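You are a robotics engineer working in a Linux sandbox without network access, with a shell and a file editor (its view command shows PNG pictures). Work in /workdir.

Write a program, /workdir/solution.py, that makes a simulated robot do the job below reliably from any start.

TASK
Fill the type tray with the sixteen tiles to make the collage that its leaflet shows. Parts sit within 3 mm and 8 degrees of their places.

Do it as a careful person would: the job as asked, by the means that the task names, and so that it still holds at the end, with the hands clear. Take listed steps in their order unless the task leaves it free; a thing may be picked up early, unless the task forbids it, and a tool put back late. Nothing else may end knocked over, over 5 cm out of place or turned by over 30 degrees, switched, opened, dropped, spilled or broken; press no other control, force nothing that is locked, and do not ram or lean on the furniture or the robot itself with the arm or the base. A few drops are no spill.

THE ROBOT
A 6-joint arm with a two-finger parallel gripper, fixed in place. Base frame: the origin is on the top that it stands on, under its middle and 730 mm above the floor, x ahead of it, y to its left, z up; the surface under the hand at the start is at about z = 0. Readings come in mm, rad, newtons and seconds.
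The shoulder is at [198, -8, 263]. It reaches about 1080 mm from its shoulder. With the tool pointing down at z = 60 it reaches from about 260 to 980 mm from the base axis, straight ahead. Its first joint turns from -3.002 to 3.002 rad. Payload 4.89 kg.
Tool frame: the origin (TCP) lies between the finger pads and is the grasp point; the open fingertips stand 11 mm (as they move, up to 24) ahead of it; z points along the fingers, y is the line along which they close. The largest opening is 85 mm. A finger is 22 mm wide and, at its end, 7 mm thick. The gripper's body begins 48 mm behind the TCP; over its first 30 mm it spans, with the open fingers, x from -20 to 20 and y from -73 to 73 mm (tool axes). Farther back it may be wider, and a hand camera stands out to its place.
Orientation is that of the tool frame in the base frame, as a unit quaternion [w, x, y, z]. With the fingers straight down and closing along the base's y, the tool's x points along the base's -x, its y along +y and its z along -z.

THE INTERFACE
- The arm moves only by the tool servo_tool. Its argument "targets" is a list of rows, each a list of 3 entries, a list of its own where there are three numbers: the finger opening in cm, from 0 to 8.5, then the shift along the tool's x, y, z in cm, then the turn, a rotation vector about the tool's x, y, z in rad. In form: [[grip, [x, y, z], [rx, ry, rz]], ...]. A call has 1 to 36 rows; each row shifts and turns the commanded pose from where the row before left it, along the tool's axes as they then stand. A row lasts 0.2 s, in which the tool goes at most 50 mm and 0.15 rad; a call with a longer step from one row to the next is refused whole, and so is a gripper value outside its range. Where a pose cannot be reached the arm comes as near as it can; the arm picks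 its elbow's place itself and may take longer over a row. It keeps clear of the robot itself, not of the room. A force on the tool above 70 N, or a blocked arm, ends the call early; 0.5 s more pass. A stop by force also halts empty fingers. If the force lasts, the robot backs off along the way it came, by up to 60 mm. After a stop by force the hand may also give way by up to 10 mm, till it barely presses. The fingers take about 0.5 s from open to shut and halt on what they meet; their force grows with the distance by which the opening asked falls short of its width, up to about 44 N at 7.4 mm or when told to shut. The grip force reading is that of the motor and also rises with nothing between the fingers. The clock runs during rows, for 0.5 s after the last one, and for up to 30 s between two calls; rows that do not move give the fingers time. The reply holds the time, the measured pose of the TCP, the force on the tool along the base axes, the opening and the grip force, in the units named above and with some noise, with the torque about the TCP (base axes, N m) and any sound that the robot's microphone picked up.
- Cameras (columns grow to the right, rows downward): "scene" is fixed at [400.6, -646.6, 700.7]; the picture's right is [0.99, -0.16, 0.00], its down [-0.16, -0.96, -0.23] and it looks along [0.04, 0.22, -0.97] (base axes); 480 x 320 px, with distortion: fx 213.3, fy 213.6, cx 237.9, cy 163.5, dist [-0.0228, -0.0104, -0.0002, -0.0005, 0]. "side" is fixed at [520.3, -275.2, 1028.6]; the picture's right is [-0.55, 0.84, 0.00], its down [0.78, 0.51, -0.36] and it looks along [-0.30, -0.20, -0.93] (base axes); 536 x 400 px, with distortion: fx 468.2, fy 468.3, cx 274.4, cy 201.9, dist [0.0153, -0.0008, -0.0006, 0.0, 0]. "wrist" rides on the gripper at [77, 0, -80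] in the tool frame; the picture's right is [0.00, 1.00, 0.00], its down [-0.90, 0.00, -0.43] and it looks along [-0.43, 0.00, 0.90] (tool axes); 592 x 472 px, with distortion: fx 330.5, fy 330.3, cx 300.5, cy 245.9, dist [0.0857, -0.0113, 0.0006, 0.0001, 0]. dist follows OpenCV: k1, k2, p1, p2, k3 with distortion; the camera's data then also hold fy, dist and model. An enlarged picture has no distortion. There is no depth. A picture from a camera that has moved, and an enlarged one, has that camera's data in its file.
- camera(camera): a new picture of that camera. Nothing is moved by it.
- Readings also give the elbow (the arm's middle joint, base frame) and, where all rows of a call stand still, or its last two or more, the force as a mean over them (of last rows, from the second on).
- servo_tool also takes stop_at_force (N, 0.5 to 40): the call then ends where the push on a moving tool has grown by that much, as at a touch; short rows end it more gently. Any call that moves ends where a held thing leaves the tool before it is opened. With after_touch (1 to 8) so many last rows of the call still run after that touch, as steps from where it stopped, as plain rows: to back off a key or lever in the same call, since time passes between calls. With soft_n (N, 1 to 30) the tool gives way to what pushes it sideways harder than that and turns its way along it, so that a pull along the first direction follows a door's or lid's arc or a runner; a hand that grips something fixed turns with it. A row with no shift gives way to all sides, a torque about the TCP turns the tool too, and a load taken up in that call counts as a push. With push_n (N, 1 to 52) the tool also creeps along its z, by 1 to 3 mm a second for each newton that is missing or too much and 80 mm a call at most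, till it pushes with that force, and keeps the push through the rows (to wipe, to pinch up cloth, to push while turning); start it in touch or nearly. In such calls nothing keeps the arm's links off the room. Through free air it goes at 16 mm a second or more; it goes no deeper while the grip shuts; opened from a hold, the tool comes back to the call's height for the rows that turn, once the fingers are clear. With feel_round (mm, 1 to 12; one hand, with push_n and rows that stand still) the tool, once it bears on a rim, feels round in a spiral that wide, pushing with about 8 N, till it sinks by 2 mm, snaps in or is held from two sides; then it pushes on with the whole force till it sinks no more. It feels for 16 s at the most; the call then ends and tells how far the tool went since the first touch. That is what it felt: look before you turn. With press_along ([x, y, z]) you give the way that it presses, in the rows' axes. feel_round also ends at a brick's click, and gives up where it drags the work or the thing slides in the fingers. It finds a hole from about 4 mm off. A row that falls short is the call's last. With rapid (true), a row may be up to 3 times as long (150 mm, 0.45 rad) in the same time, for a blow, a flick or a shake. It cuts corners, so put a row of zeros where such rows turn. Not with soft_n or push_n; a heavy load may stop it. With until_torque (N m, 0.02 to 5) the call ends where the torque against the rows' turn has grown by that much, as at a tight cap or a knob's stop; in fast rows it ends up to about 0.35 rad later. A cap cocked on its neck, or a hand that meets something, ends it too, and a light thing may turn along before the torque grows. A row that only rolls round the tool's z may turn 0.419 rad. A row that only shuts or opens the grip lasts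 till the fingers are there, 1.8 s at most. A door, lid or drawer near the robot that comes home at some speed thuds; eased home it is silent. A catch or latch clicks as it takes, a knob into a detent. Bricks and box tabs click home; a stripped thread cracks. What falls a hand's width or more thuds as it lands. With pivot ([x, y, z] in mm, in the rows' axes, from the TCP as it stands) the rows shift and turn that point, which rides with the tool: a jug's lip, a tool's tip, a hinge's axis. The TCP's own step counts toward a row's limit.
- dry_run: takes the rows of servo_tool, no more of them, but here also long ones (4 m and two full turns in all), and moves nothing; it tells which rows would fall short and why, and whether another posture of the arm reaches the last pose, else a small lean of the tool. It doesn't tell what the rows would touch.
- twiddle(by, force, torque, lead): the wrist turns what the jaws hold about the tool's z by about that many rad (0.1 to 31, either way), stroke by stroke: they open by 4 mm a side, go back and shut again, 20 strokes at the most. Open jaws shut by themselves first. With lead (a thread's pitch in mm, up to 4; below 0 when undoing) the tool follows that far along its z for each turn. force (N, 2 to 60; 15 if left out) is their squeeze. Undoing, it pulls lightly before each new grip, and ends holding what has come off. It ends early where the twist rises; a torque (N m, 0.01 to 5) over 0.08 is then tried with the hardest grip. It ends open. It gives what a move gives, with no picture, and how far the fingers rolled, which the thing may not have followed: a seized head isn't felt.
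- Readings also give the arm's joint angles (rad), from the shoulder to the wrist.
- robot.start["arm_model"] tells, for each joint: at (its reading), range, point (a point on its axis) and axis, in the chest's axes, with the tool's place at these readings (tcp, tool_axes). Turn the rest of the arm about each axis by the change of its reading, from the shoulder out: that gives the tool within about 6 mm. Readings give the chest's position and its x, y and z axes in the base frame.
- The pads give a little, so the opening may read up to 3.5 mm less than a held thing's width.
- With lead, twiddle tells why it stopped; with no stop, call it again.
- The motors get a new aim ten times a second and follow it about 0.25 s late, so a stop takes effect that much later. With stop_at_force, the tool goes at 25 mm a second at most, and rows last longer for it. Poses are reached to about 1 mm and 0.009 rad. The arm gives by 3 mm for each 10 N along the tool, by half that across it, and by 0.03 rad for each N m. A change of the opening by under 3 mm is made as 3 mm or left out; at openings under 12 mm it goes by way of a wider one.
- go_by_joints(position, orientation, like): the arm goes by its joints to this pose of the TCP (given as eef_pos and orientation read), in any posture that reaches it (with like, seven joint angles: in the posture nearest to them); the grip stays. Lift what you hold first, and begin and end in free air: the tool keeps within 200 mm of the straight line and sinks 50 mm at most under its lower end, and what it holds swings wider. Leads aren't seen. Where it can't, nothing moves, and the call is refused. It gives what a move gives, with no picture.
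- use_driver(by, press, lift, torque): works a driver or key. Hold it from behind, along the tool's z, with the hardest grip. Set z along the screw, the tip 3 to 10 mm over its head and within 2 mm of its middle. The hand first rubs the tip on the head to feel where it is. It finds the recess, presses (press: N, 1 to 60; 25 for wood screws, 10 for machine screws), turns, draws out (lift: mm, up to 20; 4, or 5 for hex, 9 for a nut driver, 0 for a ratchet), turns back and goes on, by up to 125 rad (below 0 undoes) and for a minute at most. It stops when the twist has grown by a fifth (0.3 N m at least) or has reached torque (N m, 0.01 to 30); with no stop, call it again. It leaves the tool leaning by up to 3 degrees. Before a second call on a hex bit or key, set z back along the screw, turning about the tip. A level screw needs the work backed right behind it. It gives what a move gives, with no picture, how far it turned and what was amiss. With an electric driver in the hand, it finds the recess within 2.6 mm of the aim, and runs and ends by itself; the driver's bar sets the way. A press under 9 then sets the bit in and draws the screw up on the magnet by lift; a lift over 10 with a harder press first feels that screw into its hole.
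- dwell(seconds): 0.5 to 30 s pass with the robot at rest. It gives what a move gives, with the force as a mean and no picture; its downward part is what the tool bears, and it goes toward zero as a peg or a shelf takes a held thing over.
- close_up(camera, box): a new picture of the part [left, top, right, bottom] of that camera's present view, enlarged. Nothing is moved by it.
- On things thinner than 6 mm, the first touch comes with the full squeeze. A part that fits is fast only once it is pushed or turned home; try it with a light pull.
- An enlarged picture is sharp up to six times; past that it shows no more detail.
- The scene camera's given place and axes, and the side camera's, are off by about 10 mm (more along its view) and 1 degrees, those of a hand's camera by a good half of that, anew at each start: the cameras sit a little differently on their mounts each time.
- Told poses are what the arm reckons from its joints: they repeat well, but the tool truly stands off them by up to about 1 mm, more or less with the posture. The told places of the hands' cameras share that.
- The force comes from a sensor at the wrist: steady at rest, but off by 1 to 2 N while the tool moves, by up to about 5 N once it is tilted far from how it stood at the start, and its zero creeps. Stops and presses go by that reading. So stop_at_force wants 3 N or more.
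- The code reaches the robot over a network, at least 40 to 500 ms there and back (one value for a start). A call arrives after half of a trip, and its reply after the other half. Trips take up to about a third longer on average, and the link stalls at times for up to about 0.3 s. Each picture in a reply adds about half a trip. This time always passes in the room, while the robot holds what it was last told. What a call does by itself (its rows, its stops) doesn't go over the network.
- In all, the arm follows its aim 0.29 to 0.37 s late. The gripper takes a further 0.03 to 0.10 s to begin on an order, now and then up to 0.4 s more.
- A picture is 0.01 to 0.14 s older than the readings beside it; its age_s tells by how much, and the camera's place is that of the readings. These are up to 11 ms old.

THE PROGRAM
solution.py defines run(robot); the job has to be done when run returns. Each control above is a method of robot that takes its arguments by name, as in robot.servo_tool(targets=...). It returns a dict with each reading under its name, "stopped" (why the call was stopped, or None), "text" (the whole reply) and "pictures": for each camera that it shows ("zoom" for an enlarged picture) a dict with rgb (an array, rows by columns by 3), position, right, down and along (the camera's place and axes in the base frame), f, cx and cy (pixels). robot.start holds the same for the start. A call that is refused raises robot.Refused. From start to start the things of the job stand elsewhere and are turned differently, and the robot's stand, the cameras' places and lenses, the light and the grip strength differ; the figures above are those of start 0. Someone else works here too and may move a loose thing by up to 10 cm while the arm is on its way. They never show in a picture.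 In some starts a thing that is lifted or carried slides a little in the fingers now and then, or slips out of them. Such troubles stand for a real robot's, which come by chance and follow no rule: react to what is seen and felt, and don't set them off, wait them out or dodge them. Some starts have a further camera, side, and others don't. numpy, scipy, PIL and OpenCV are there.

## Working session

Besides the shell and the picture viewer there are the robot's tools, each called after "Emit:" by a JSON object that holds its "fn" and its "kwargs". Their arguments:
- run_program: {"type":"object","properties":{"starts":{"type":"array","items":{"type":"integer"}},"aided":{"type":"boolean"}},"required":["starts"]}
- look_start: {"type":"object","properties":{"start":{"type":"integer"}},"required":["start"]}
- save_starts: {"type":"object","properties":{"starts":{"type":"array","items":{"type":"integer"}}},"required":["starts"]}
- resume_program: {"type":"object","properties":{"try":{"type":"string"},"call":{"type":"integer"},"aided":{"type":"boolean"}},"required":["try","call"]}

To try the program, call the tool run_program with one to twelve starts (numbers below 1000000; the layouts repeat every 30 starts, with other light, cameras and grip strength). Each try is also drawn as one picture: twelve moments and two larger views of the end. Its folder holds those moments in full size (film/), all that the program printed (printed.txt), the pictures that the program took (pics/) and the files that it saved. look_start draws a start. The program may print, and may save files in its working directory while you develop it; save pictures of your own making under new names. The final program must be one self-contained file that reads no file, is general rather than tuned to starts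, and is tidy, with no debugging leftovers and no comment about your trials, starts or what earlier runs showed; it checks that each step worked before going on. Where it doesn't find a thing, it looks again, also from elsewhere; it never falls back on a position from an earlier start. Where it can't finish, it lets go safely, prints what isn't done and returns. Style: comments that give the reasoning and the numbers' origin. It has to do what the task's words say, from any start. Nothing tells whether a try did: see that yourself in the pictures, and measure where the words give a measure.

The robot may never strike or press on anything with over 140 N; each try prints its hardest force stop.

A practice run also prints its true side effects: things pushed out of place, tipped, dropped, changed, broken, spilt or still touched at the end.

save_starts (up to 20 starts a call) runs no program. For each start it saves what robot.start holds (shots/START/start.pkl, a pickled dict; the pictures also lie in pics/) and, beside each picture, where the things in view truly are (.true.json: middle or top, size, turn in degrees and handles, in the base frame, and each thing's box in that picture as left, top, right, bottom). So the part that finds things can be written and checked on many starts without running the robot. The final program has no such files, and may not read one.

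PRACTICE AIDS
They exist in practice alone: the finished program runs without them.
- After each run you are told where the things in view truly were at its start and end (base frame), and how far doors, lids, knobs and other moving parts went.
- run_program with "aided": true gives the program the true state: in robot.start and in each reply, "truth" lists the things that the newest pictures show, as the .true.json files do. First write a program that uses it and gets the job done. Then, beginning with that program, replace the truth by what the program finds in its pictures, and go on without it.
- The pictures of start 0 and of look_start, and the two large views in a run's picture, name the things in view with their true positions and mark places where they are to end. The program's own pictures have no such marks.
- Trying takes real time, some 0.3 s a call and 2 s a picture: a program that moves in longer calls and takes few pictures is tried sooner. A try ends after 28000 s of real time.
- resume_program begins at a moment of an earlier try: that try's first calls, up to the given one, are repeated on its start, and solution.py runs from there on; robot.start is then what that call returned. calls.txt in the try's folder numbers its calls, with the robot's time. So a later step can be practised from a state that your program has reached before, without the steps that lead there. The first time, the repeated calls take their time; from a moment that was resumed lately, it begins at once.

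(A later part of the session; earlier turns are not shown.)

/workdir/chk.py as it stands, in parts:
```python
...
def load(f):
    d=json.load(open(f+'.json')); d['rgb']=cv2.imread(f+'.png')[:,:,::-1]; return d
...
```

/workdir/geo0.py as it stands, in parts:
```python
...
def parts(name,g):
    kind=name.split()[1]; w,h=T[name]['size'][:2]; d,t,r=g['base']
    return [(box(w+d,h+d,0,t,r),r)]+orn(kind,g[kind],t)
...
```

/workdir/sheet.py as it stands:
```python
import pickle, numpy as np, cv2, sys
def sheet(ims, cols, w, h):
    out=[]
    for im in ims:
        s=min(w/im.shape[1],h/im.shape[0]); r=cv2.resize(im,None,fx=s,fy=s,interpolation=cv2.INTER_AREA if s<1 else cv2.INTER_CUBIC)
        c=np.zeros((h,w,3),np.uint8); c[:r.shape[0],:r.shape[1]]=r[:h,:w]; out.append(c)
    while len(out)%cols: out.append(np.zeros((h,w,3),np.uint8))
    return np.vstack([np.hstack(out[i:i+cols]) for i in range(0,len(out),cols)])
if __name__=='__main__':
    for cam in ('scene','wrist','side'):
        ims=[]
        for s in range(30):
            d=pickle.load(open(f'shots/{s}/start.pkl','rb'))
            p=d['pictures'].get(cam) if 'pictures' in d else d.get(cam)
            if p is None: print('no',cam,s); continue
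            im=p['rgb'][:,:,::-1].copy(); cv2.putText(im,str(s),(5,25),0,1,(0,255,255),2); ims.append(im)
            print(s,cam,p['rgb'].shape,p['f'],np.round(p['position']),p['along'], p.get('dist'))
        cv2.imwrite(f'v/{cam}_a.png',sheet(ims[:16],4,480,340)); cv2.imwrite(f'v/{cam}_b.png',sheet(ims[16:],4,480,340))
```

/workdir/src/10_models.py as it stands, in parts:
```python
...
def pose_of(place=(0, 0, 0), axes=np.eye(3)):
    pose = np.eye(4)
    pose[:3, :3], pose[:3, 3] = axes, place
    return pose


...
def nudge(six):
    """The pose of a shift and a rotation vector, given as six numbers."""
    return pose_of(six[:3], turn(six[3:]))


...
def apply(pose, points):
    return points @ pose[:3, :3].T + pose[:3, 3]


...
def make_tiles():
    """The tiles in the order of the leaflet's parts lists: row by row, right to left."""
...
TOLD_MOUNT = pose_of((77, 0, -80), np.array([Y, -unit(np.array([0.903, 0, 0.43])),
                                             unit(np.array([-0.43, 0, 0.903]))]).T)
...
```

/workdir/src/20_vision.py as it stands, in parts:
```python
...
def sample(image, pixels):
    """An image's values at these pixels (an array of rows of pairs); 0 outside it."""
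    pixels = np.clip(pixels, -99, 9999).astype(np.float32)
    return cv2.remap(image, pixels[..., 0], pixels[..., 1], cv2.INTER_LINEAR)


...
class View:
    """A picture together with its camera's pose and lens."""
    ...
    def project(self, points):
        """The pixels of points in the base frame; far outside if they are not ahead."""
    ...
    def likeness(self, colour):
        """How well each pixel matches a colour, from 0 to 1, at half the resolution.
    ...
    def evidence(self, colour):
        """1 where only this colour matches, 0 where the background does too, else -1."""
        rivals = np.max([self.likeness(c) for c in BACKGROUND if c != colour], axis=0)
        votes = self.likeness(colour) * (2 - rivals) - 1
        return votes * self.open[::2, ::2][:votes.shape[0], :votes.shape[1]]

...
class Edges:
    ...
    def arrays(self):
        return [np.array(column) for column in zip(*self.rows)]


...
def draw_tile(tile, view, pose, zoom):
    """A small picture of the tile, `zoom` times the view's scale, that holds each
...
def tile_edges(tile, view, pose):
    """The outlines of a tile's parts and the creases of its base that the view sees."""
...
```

View /workdir/v/scene_a.png

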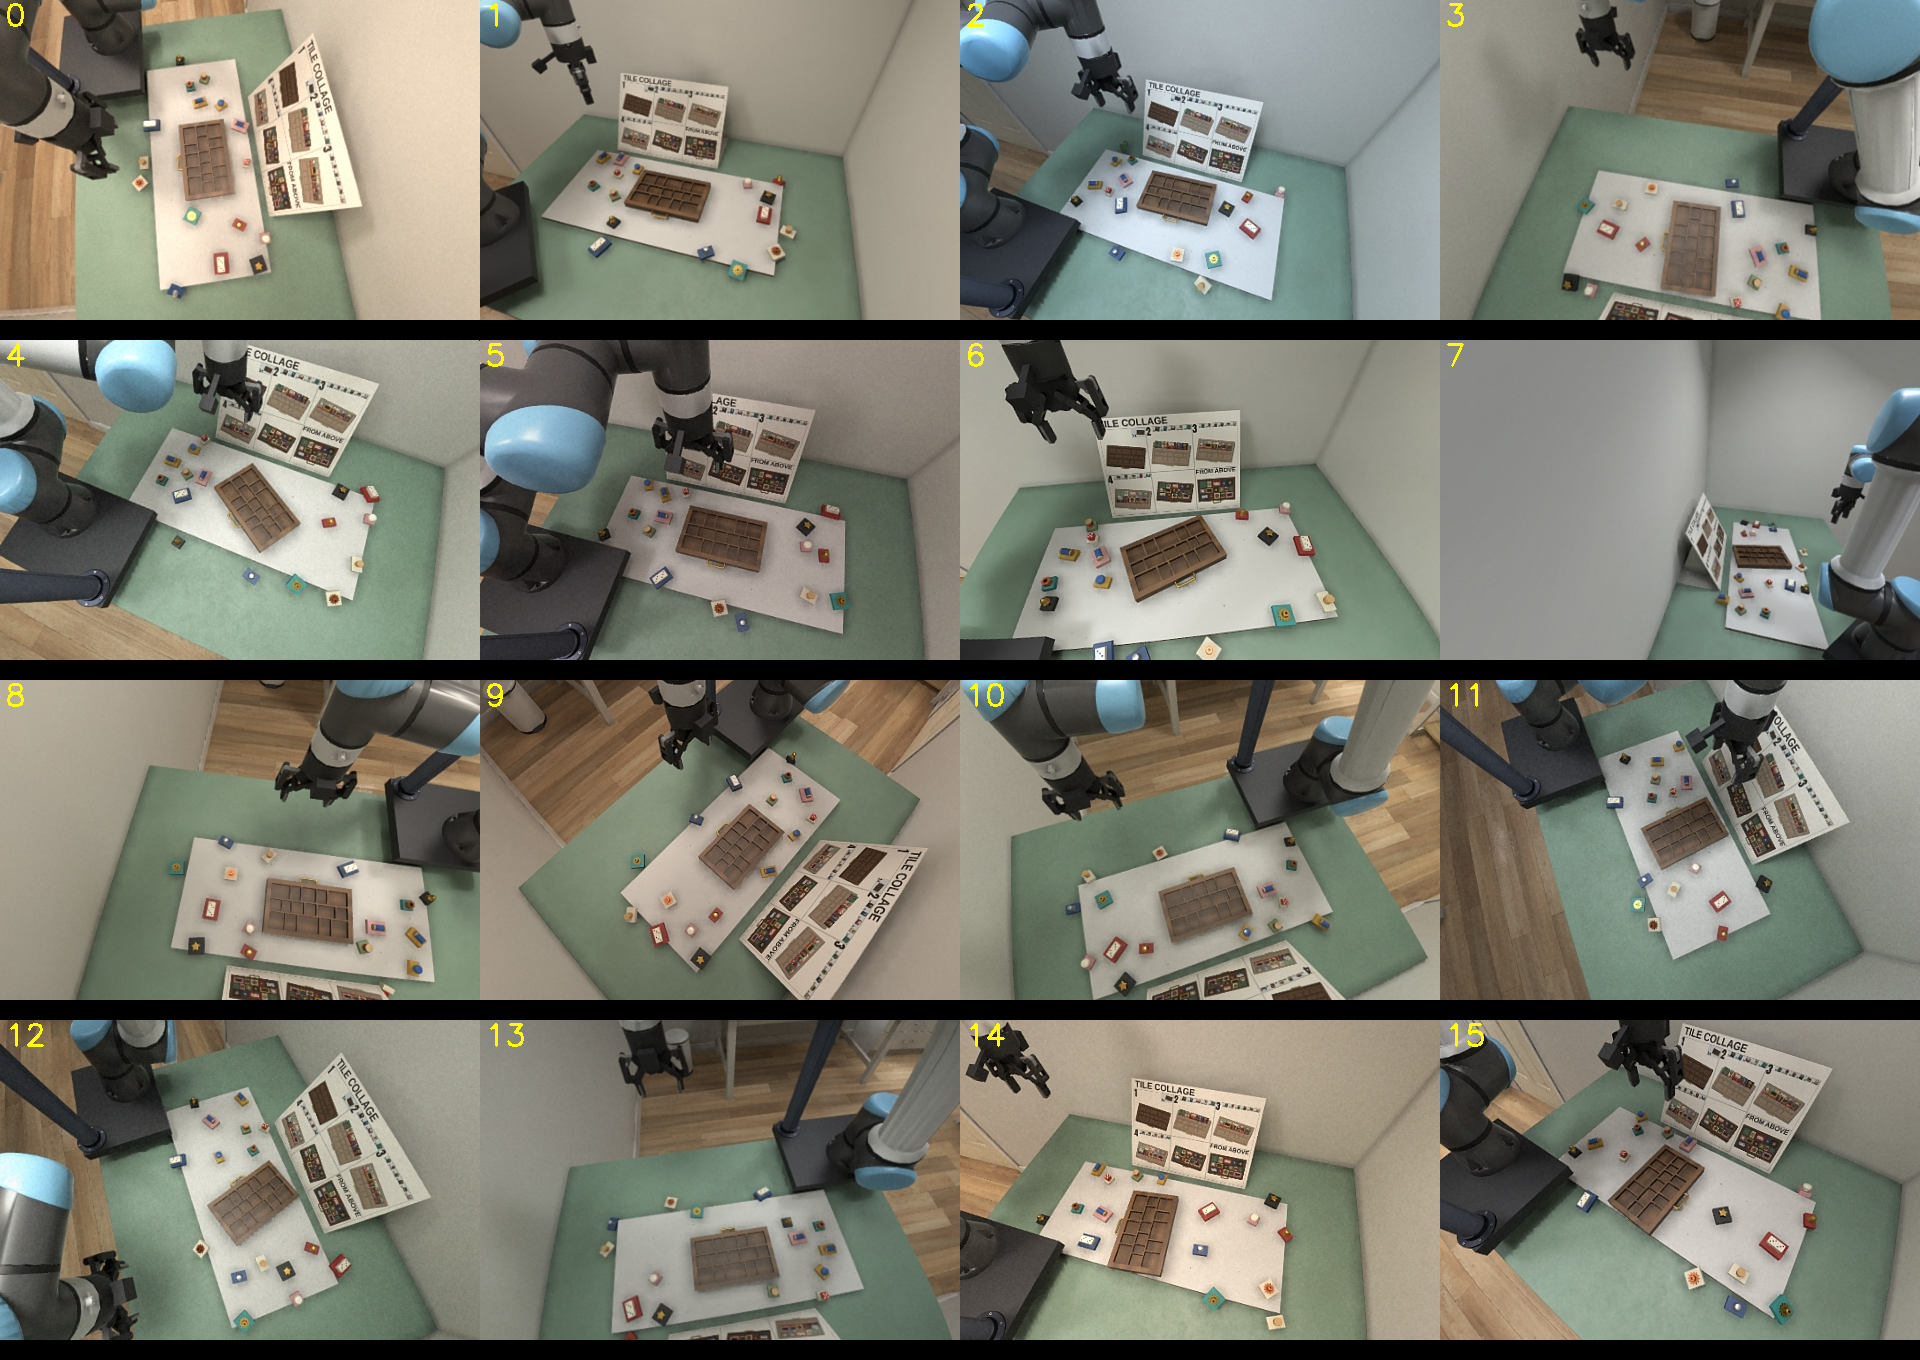

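```bash
cd /workdir && ls v && python -c "
import pickle,numpy as np,json
for s in range(30):
    d=pickle.load(open(f'shots/{s}/start.pkl','rb'))
    P=d['pictures']
    print(s,list(P),[round(x) for x in d['eef_pos']],np.round(P['scene']['position']),P['scene']['rgb'].shape,round(P['scene']['f']),round(P['wrist']['f']),P['wrist']['rgb'].shape, np.round(P['side']['position']) if 'side' in P else '')
print(d.keys()); print({k:v for k,v in P['wrist'].items() if k!='rgb'}); print(d['arm_model'])
print(open('shots/0/pics/000_scene.true.json').read()[:900])
"
```

```text
a.png
b.png
c.png
leaf.png
scene_a.png
scene_b.png
side_a.png
side_b.png
wrist_a.png
wrist_b.png
0 ['scene', 'wrist', 'side'] [166, -469, 288] [ 401. -647.  701.] (320, 480, 3) 213 330 (472, 592, 3) [ 520. -275. 1029.]
1 ['scene', 'wrist', 'side'] [419, 121, 334] [ 406. -641.  705.] (320, 480, 3) 262 330 (472, 592, 3) [ 586. -233. 1112.]
2 ['scene', 'wrist', 'side'] [415, -281, 339] [  58. -647.  703.] (320, 480, 3) 216 330 (472, 592, 3) [  -2. -580. 1036.]
3 ['scene', 'wrist', 'side'] [-91, -770, 274] [ 394. -501.  702.] (320, 480, 3) 218 330 (472, 592, 3) [ 308. -392. 1109.]
4 ['scene', 'wrist', 'side'] [395, -343, 290] [  55. -498.  701.] (320, 480, 3) 232 330 (472, 592, 3) [ -86. -573. 1022.]
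5 ['scene', 'wrist', 'side'] [321, -382, 321] [  56. -498.  702.] (320, 480, 3) 234 330 (472, 592, 3) [ 112. -655. 1095.]
6 ['scene', 'wrist', 'side'] [436, -299, 336] [  60. -501.  544.] (320, 480, 3) 206 330 (472, 592, 3) [-125. -505. 1058.]
7 ['scene', 'wrist', 'side'] [387, -320, 277] [ 62. 643. 709.] (320, 480, 3) 211 330 (472, 592, 3) [ 473. -374. 1034.]
8 ['scene', 'wrist', 'side'] [110, -538, 270] [ 395. -651.  701.] (320, 480, 3) 227 330 (472, 592, 3) [ 296. -550. 1063.]
9 ['scene', 'wrist', 'side'] [122, -434, 288] [ 397. -647.  701.] (320, 480, 3) 222 330 (472, 592, 3) [ 456. -282. 1049.]
10 ['scene', 'wrist', 'side'] [78, -631, 281] [ 394. -498.  701.] (320, 480, 3) 217 330 (472, 592, 3) [  46. -392. 1082.]
11 ['scene', 'wrist', 'side'] [427, -445, 313] [ 222. -647.  701.] (320, 480, 3) 216 330 (472, 592, 3) [-128. -433. 1015.]
12 ['scene', 'wrist', 'side'] [2, -634, 263] [ 222. -645.  698.] (320, 480, 3) 228 330 (472, 592, 3) [  25. -596. 1102.]
13 ['scene', 'wrist', 'side'] [-57, -575, 349] [ 393. -499.  702.] (320, 480, 3) 204 330 (472, 592, 3) [  19. -619. 1068.]
14 ['scene', 'wrist', 'side'] [428, -92, 351] [  58. -648.  703.] (320, 480, 3) 240 330 (472, 592, 3) [ -48. -580. 1054.]
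15 ['scene', 'wrist', 'side'] [351, -368, 269] [  56. -646.  542.] (320, 480, 3) 204 330 (472, 592, 3) [ 279. -453. 1456.]
16 ['scene', 'wrist', 'side'] [384, -383, 332] [  60. -501.  544.] (320, 480, 3) 222 330 (472, 592, 3) [ 239. -578. 1084.]
17 ['scene', 'wrist', 'side'] [-45, -558, 304] [ 396. -647.  541.] (320, 480, 3) 201 330 (472, 592, 3) [ -25. -701. 1060.]
18 ['scene', 'wrist', 'side'] [319, -442, 263] [  58. -650.  542.] (320, 480, 3) 247 330 (472, 592, 3) [  47. -359. 1440.]
19 ['scene', 'wrist', 'side'] [299, -362, 302] [  55. -646.  702.] (320, 480, 3) 241 330 (472, 592, 3) [ 362. -355. 1452.]
20 ['scene', 'wrist', 'side'] [444, -89, 301] [  56. -496.  702.] (320, 480, 3) 205 330 (472, 592, 3) [ -54. -545. 1046.]
21 ['scene', 'wrist', 'side'] [441, -425, 275] [  56. -651.  702.] (320, 480, 3) 232 330 (472, 592, 3) [  31. -643. 1061.]
22 ['scene', 'wrist', 'side'] [496, -93, 298] [396. 635. 710.] (320, 480, 3) 238 330 (472, 592, 3) [  63. -499. 1093.]
23 ['scene', 'wrist', 'side'] [498, -386, 340] [  59. -498.  543.] (320, 480, 3) 201 330 (472, 592, 3) [  80. -454. 1042.]
24 ['scene', 'wrist', 'side'] [584, -83, 282] [ 226. -647.  702.] (320, 480, 3) 209 330 (472, 592, 3) [   5. -510. 1142.]
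25 ['scene', 'wrist', 'side'] [342, -514, 273] [  54. -644.  542.] (320, 480, 3) 220 330 (472, 592, 3) [ 527. -214. 1369.]
26 ['scene', 'wrist', 'side'] [343, -498, 340] [ 397. -495.  701.] (320, 480, 3) 212 330 (472, 592, 3) [ 301. -270. 1075.]
27 ['scene', 'wrist', 'side'] [544, -116, 357] [  59. -649.  704.] (320, 480, 3) 223 330 (472, 592, 3) [  14. -721. 1071.]
28 ['scene', 'wrist', 'side'] [1, -638, 312] [ 396. -503.  701.] (320, 480, 3) 201 330 (472, 592, 3) [  58. -583. 1076.]
29 ['scene', 'wrist', 'side'] [453, -287, 285] [ 398. -645.  541.] (320, 480, 3) 201 330 (472, 592, 3) [ -34. -464. 1100.]
dict_keys(['stopped', 'text', 'time', 'eef_pos', 'orientation', 'wrist_force', 'ft_torque', 'opening', 'gripper_force', 'joint angles', 'elbow', 'chest position', 'chest axes', 'pictures', 'arm_model'])
{'position': array([ 375.9, -287.5,  363.9]), 'right': array([-1.e-04,  1.e+00, -9.e-04]), 'down': array([9.025e-01, 5.000e-04, 4.307e-01]), 'along': array([ 4.307e-01, -7.000e-04, -9.025e-01]), 'f': 330.5, 'cx': 300.5, 'cy': 245.9, 'fy': 330.3, 'dist': array([ 0.0857, -0.0113,  0.0006,  0.0001,  0.    ]), 'model': 'radial', 'age_s': 0.022}
{'at': [-0.90932, 0.02426, 0.0, 1.96978, 1.99369, 1.57097, -0.91001], 'range': [[-2.96706, 2.96706], [-1.65806, 1.95477], [0.0, 0.0], [0.03491, 2.86234], [-1.15192, 4.76475], [-2.96706, 2.96706], [-3.05433, 3.05433]], 'point': [[60.0, 0.0, 0.0], [168.9, 84.8, 0.0], [168.9, 84.8, 0.0], [71.8, -3.8, 424.9], [291.4, -285.9, 263.9], [391.6, -207.8, 263.9], [453.0, -286.7, 163.9]], 'axis': [[0.0, 0.0, 1.0], [0.7891, 0.6143, 0.0], [0.0, 0.0, 0.0], [0.7891, 0.6143, 0.0], [-0.7891, -0.6143, 0.0], [-0.6143, 0.7891, 0.0003], [-0.0003, 0.0002, -1.0]], 'slides': [False, False, False, False, False, False, False], 'tcp': [453.0, -286.7, 21.9], 'tool_axes':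 [[-1.0, -0.0007, 0.0003], [-0.0007, 1.0, 0.0002], [-0.0003, 0.0002, -1.0]]}
{"time_s": 0.0, "things": [{"name": "type tray", "centre": [311.0, -450.0, 25.0], "size": [250.0, 171.0, 25.0], "yaw": -90.0, "tilt": 0, "foot_top_z": [12.0, 37.0], "box": [177, 119, 234, 201]}, {"name": "teal cog tile", "centre": [257.0, -623.0, 26.0], "size": [43.0, 43.0, 28.0], "yaw": -33.0, "tilt": 0, "foot_top_z": [12.0, 40.0], "box": [183, 206, 202, 226]}, {"name": "cream cork tile", "centre": [115.0, -430.0, 17.0], "size": [29.0, 43.0, 33.0], "yaw": 178.0, "tilt": 0, "foot_top_z": [0.0, 33.0], "box": [139, 156, 150, 170]}, {"name": "red domino tile", "centre": [328.0, -771.0, 25.0], "size": [57.0, 43.0, 26.0], "yaw": 87.0, "tilt": 0, "foot_top_z": [12.0, 38.0], "box": [213, 252, 230, 274]}, {"name": "blue thimble tile", "centre": [187.0, -832.0, 25.0], "size": [29.0, 43.0, 33.0], "yaw": -129.0, "tilt": 25, "foot_top_z": [-1.0, 50.0], "box": [167, 283, 186, 300]}, {"name": "black s
```

View /workdir/v/scene_b.png

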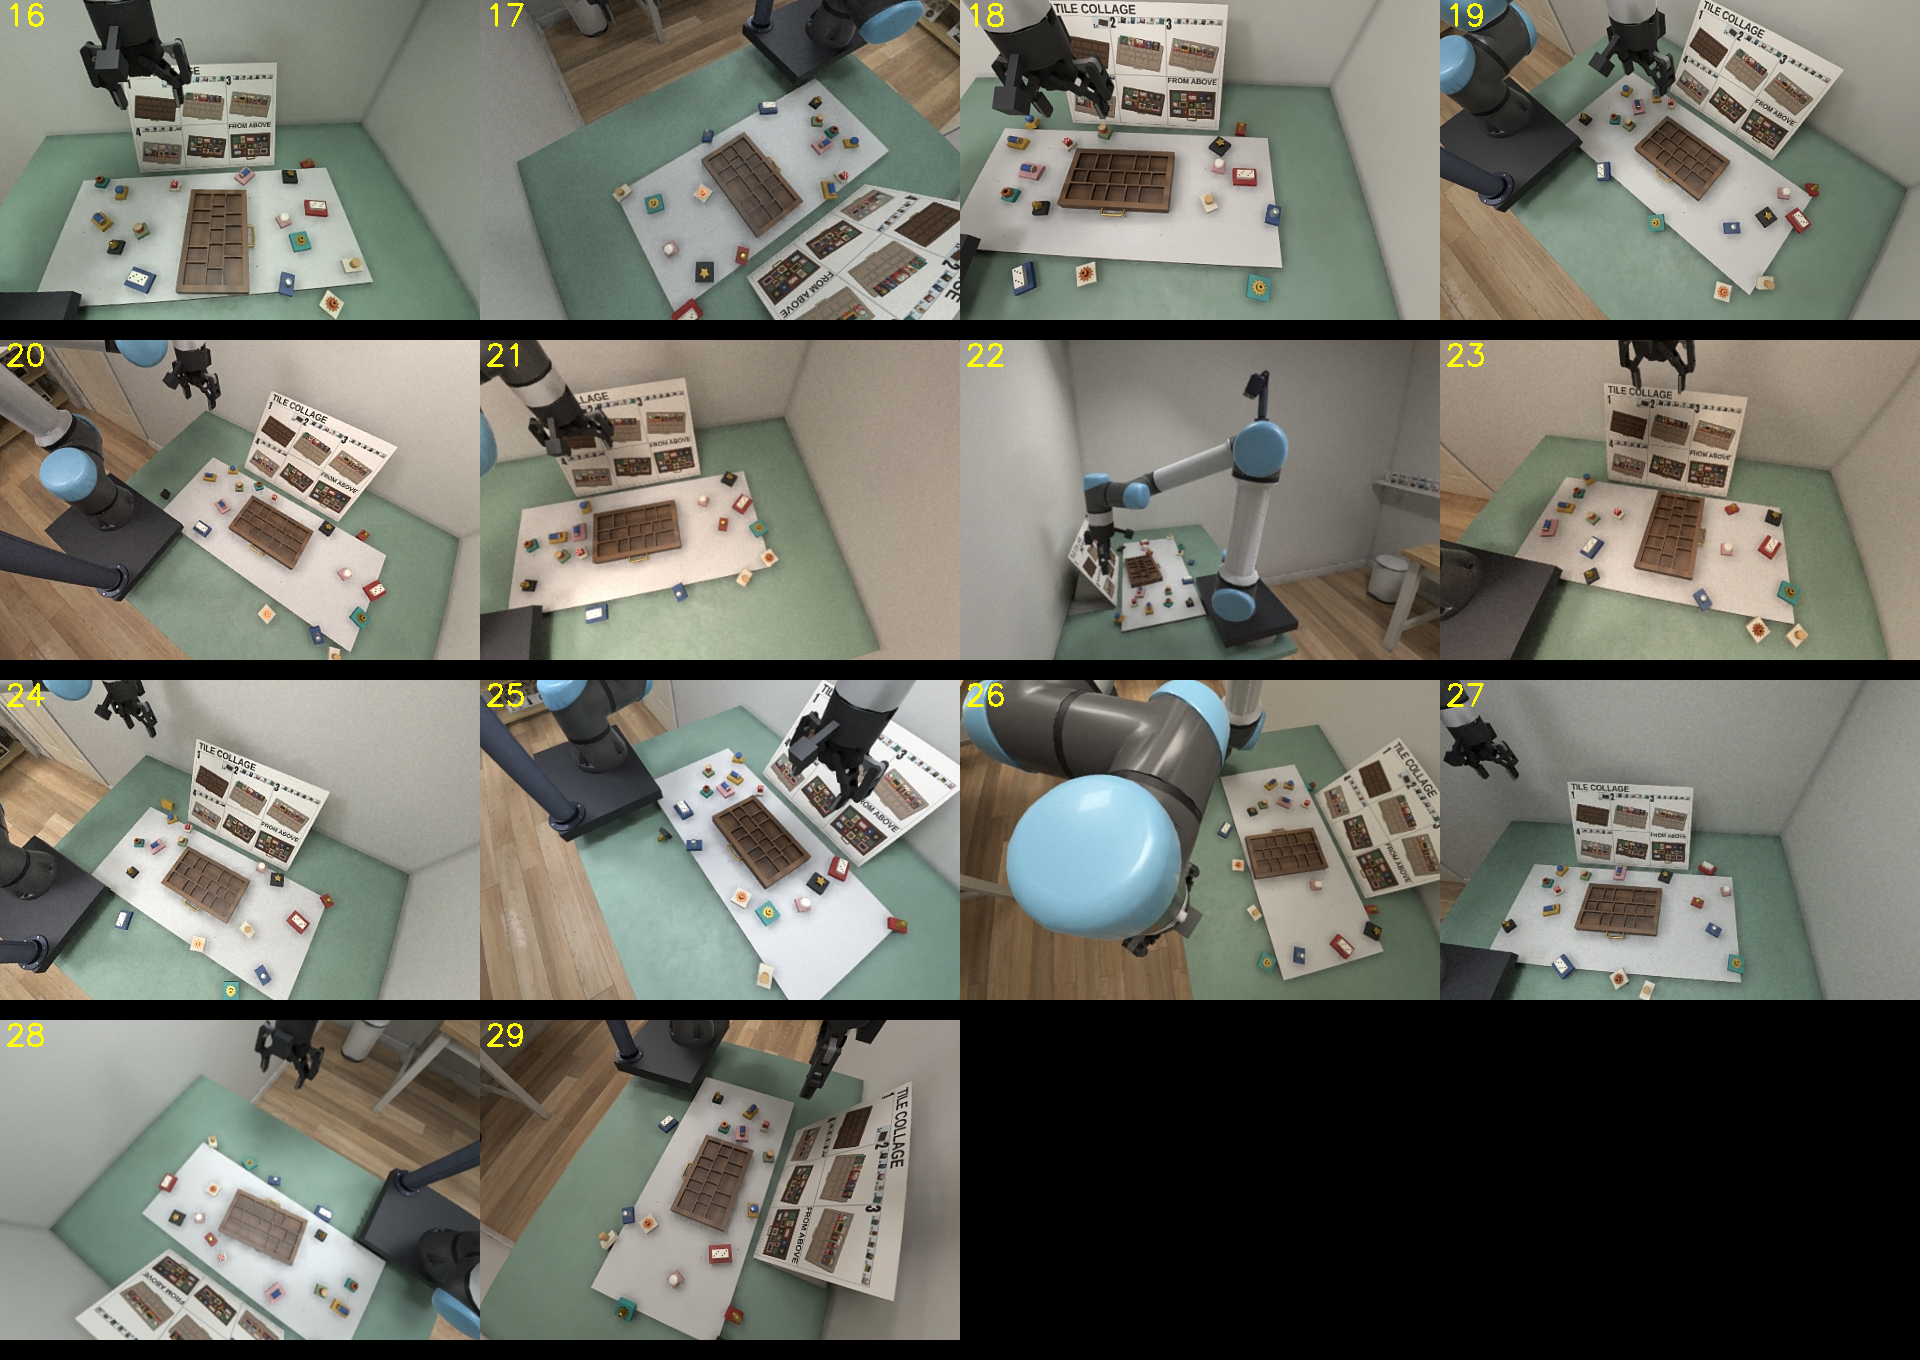

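```bash
cd /workdir && python -c "
import pickle,numpy as np,cv2
from sheet import sheet
L=pickle.load(open('runs/007_start0/log.pkl','rb'))
print([l['tag'] for l in L])
ims=[l['pic']['rgb'][:,:,::-1] for l in L if l['tag'] in('room',) ]+[L[0]['pic']['rgb'][:,:,::-1],L[5]['pic']['rgb'][:,:,::-1]]
cv2.imwrite('v/a.png',sheet(ims,3,592,472))
"
```

```text
['tray', 'tray', 'tray', 'tray', 'tray', 'tray', 'tray', 'tray', 'tray', 'tray', 'tray', 'trayz', 'trayz', 'trayz', 'trayz', 'trayz', 'trayz', 'fingers', 'fingers', 'fingers', 'fingers', 'fingers', 'fingers', 'room', 'room', 'room', 'room', 'room', 'room', 'room', 'teal cog tile', 'teal cog tile', 'teal cog tile', 'teal cog tile', 'cream cork tile', 'cream cork tile', 'red domino tile', 'red domino tile', 'red domino tile', 'red domino tile', 'blue thimble tile', 'blue thimble tile', 'blue thimble tile', 'black star tile', 'black star tile', 'black star tile', 'pink knob tile', 'pink knob tile', 'pink knob tile', 'pink knob tile', 'yellow bobbin tile', 'yellow bobbin tile', 'black finial tile', 'black finial tile', 'green reel tile', 'green reel tile', 'cream die tile', 'cream die tile', 'cream die tile', 'cream die tile', 'teal nut tile', 'teal nut tile', 'teal nut tile', 'blue domino tile', 'blue domino tile', 'blue domino tile', 'red thimble tile', 'red thimble tile', 'red thimble tile', 'red thimble tile', 'cream cog tile', 'cream cog tile', 'yellow knob tile', 'yellow knob tile', 'pink bobbin tile', 'pink bobbin tile', 'pink bobbin tile']
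```

View /workdir/v/a.png

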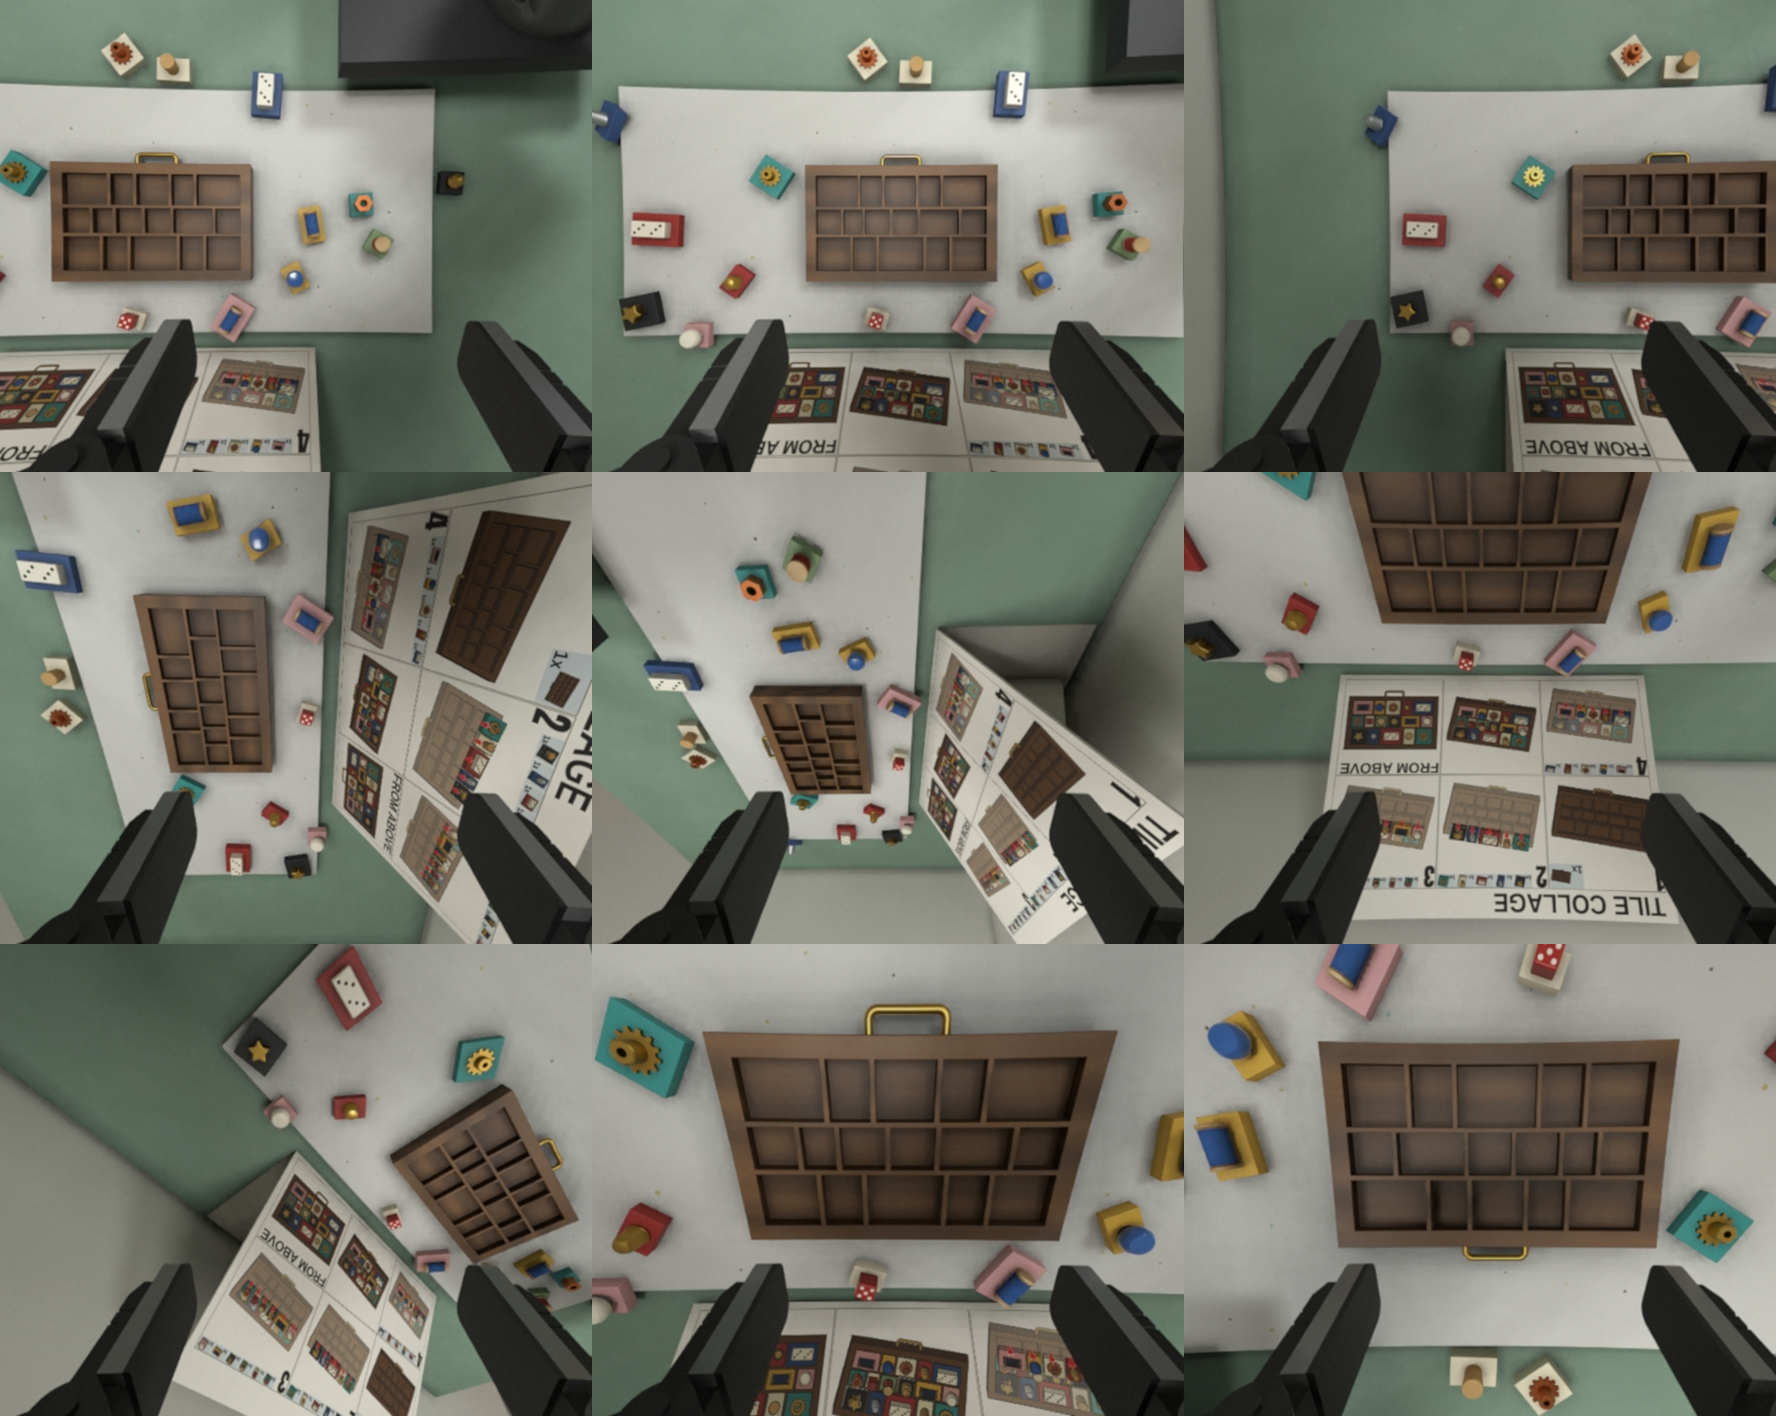

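```bash
cd /workdir && cat > t_fail.py <<'E'
import pickle,time,sys
exec(open('src/10_models.py').read()+open('src/20_vision.py').read())
from sheet import sheet
np.set_printoptions(precision=2,suppress=True,linewidth=170)
L=pickle.load(open('runs/007_start0/log.pkl','rb')); res=pickle.load(open('poses0.pkl','rb'))
T={t.name:t for t in make_tiles()}; mount=TOLD_MOUNT@nudge(np.array([-8.28,-1.355,8.2,-.007,-.004,-.004]))
ims=[]
for l in L:
    if l['tag'] not in('blue domino tile','black finial tile'): continue
    t=T[l['tag'][:-5]]; q=l['read']['orientation']; tool=pose_of(l['read']['eef_pos'],Rotation.from_quat([*q[1:],q[0]]).as_matrix())
    v=View(l['pic'],tool@mount,np.array([0,-.04,5.19])); W=res[l['tag']]
    im=v.rgb[:,:,::-1].copy()
    e=tile_edges(t,v,W); p=v.project(apply(W,e.arrays()[0]))
    for x,y in p: cv2.circle(im,(int(x),int(y)),1,(0,255,0),-1)
    ims.append(im)
    ev=np.dstack([v.evidence(t.parts[0][1]),v.evidence(t.parts[1][1]),v.likeness('board')*2-1]); ims.append(((ev+1)*127).astype(np.uint8))
    lab,c=draw_tile(t,v,W,1); r,cc=np.nonzero(lab==0); px=np.c_[cc,r]+c; col=sample(v.colours,(px[None,::7]-.5)/2)[0]-v.white
    r,cc=np.nonzero(lab==1); px=np.c_[cc,r]+c; col2=sample(v.colours,(px[None,::7]-.5)/2)[0]-v.white
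    print(t.name,np.percentile(col,[25,50,75],axis=0).ravel(),np.median(col2,0))
cv2.imwrite('v/a.png',sheet(ims,4,440,350))
E
python t_fail.py; python -c "
import pickle,numpy as np
print({tuple(np.round(pickle.load(open(f'shots/{s}/start.pkl','rb'))['chest position'])) for s in range(30)})"
```

```text
black finial [-0.02 -0.01 -1.46 -0.01  0.01 -1.27 -0.    0.02 -1.14] [ 0.19 -0.62 -1.01]
black finial [-0.11 -0.1  -1.7  -0.02 -0.06 -1.54 -0.01  0.01 -1.13] [ 0.22 -0.8  -1.13]
blue domino [-0.19  0.08 -0.57 -0.17  0.3  -0.51 -0.11  0.33 -0.4 ] [ 0.01 -0.01  0.23]
blue domino [-0.22  0.26 -0.87 -0.2   0.32 -0.72 -0.16  0.34 -0.63] [ 0.02 -0.06 -0.01]
blue domino [-0.3   0.32 -0.84 -0.27  0.36 -0.8  -0.22  0.39 -0.49] [-0.   -0.   -0.24]
{(np.float64(0.0), np.float64(0.0), np.float64(263.0))}
```

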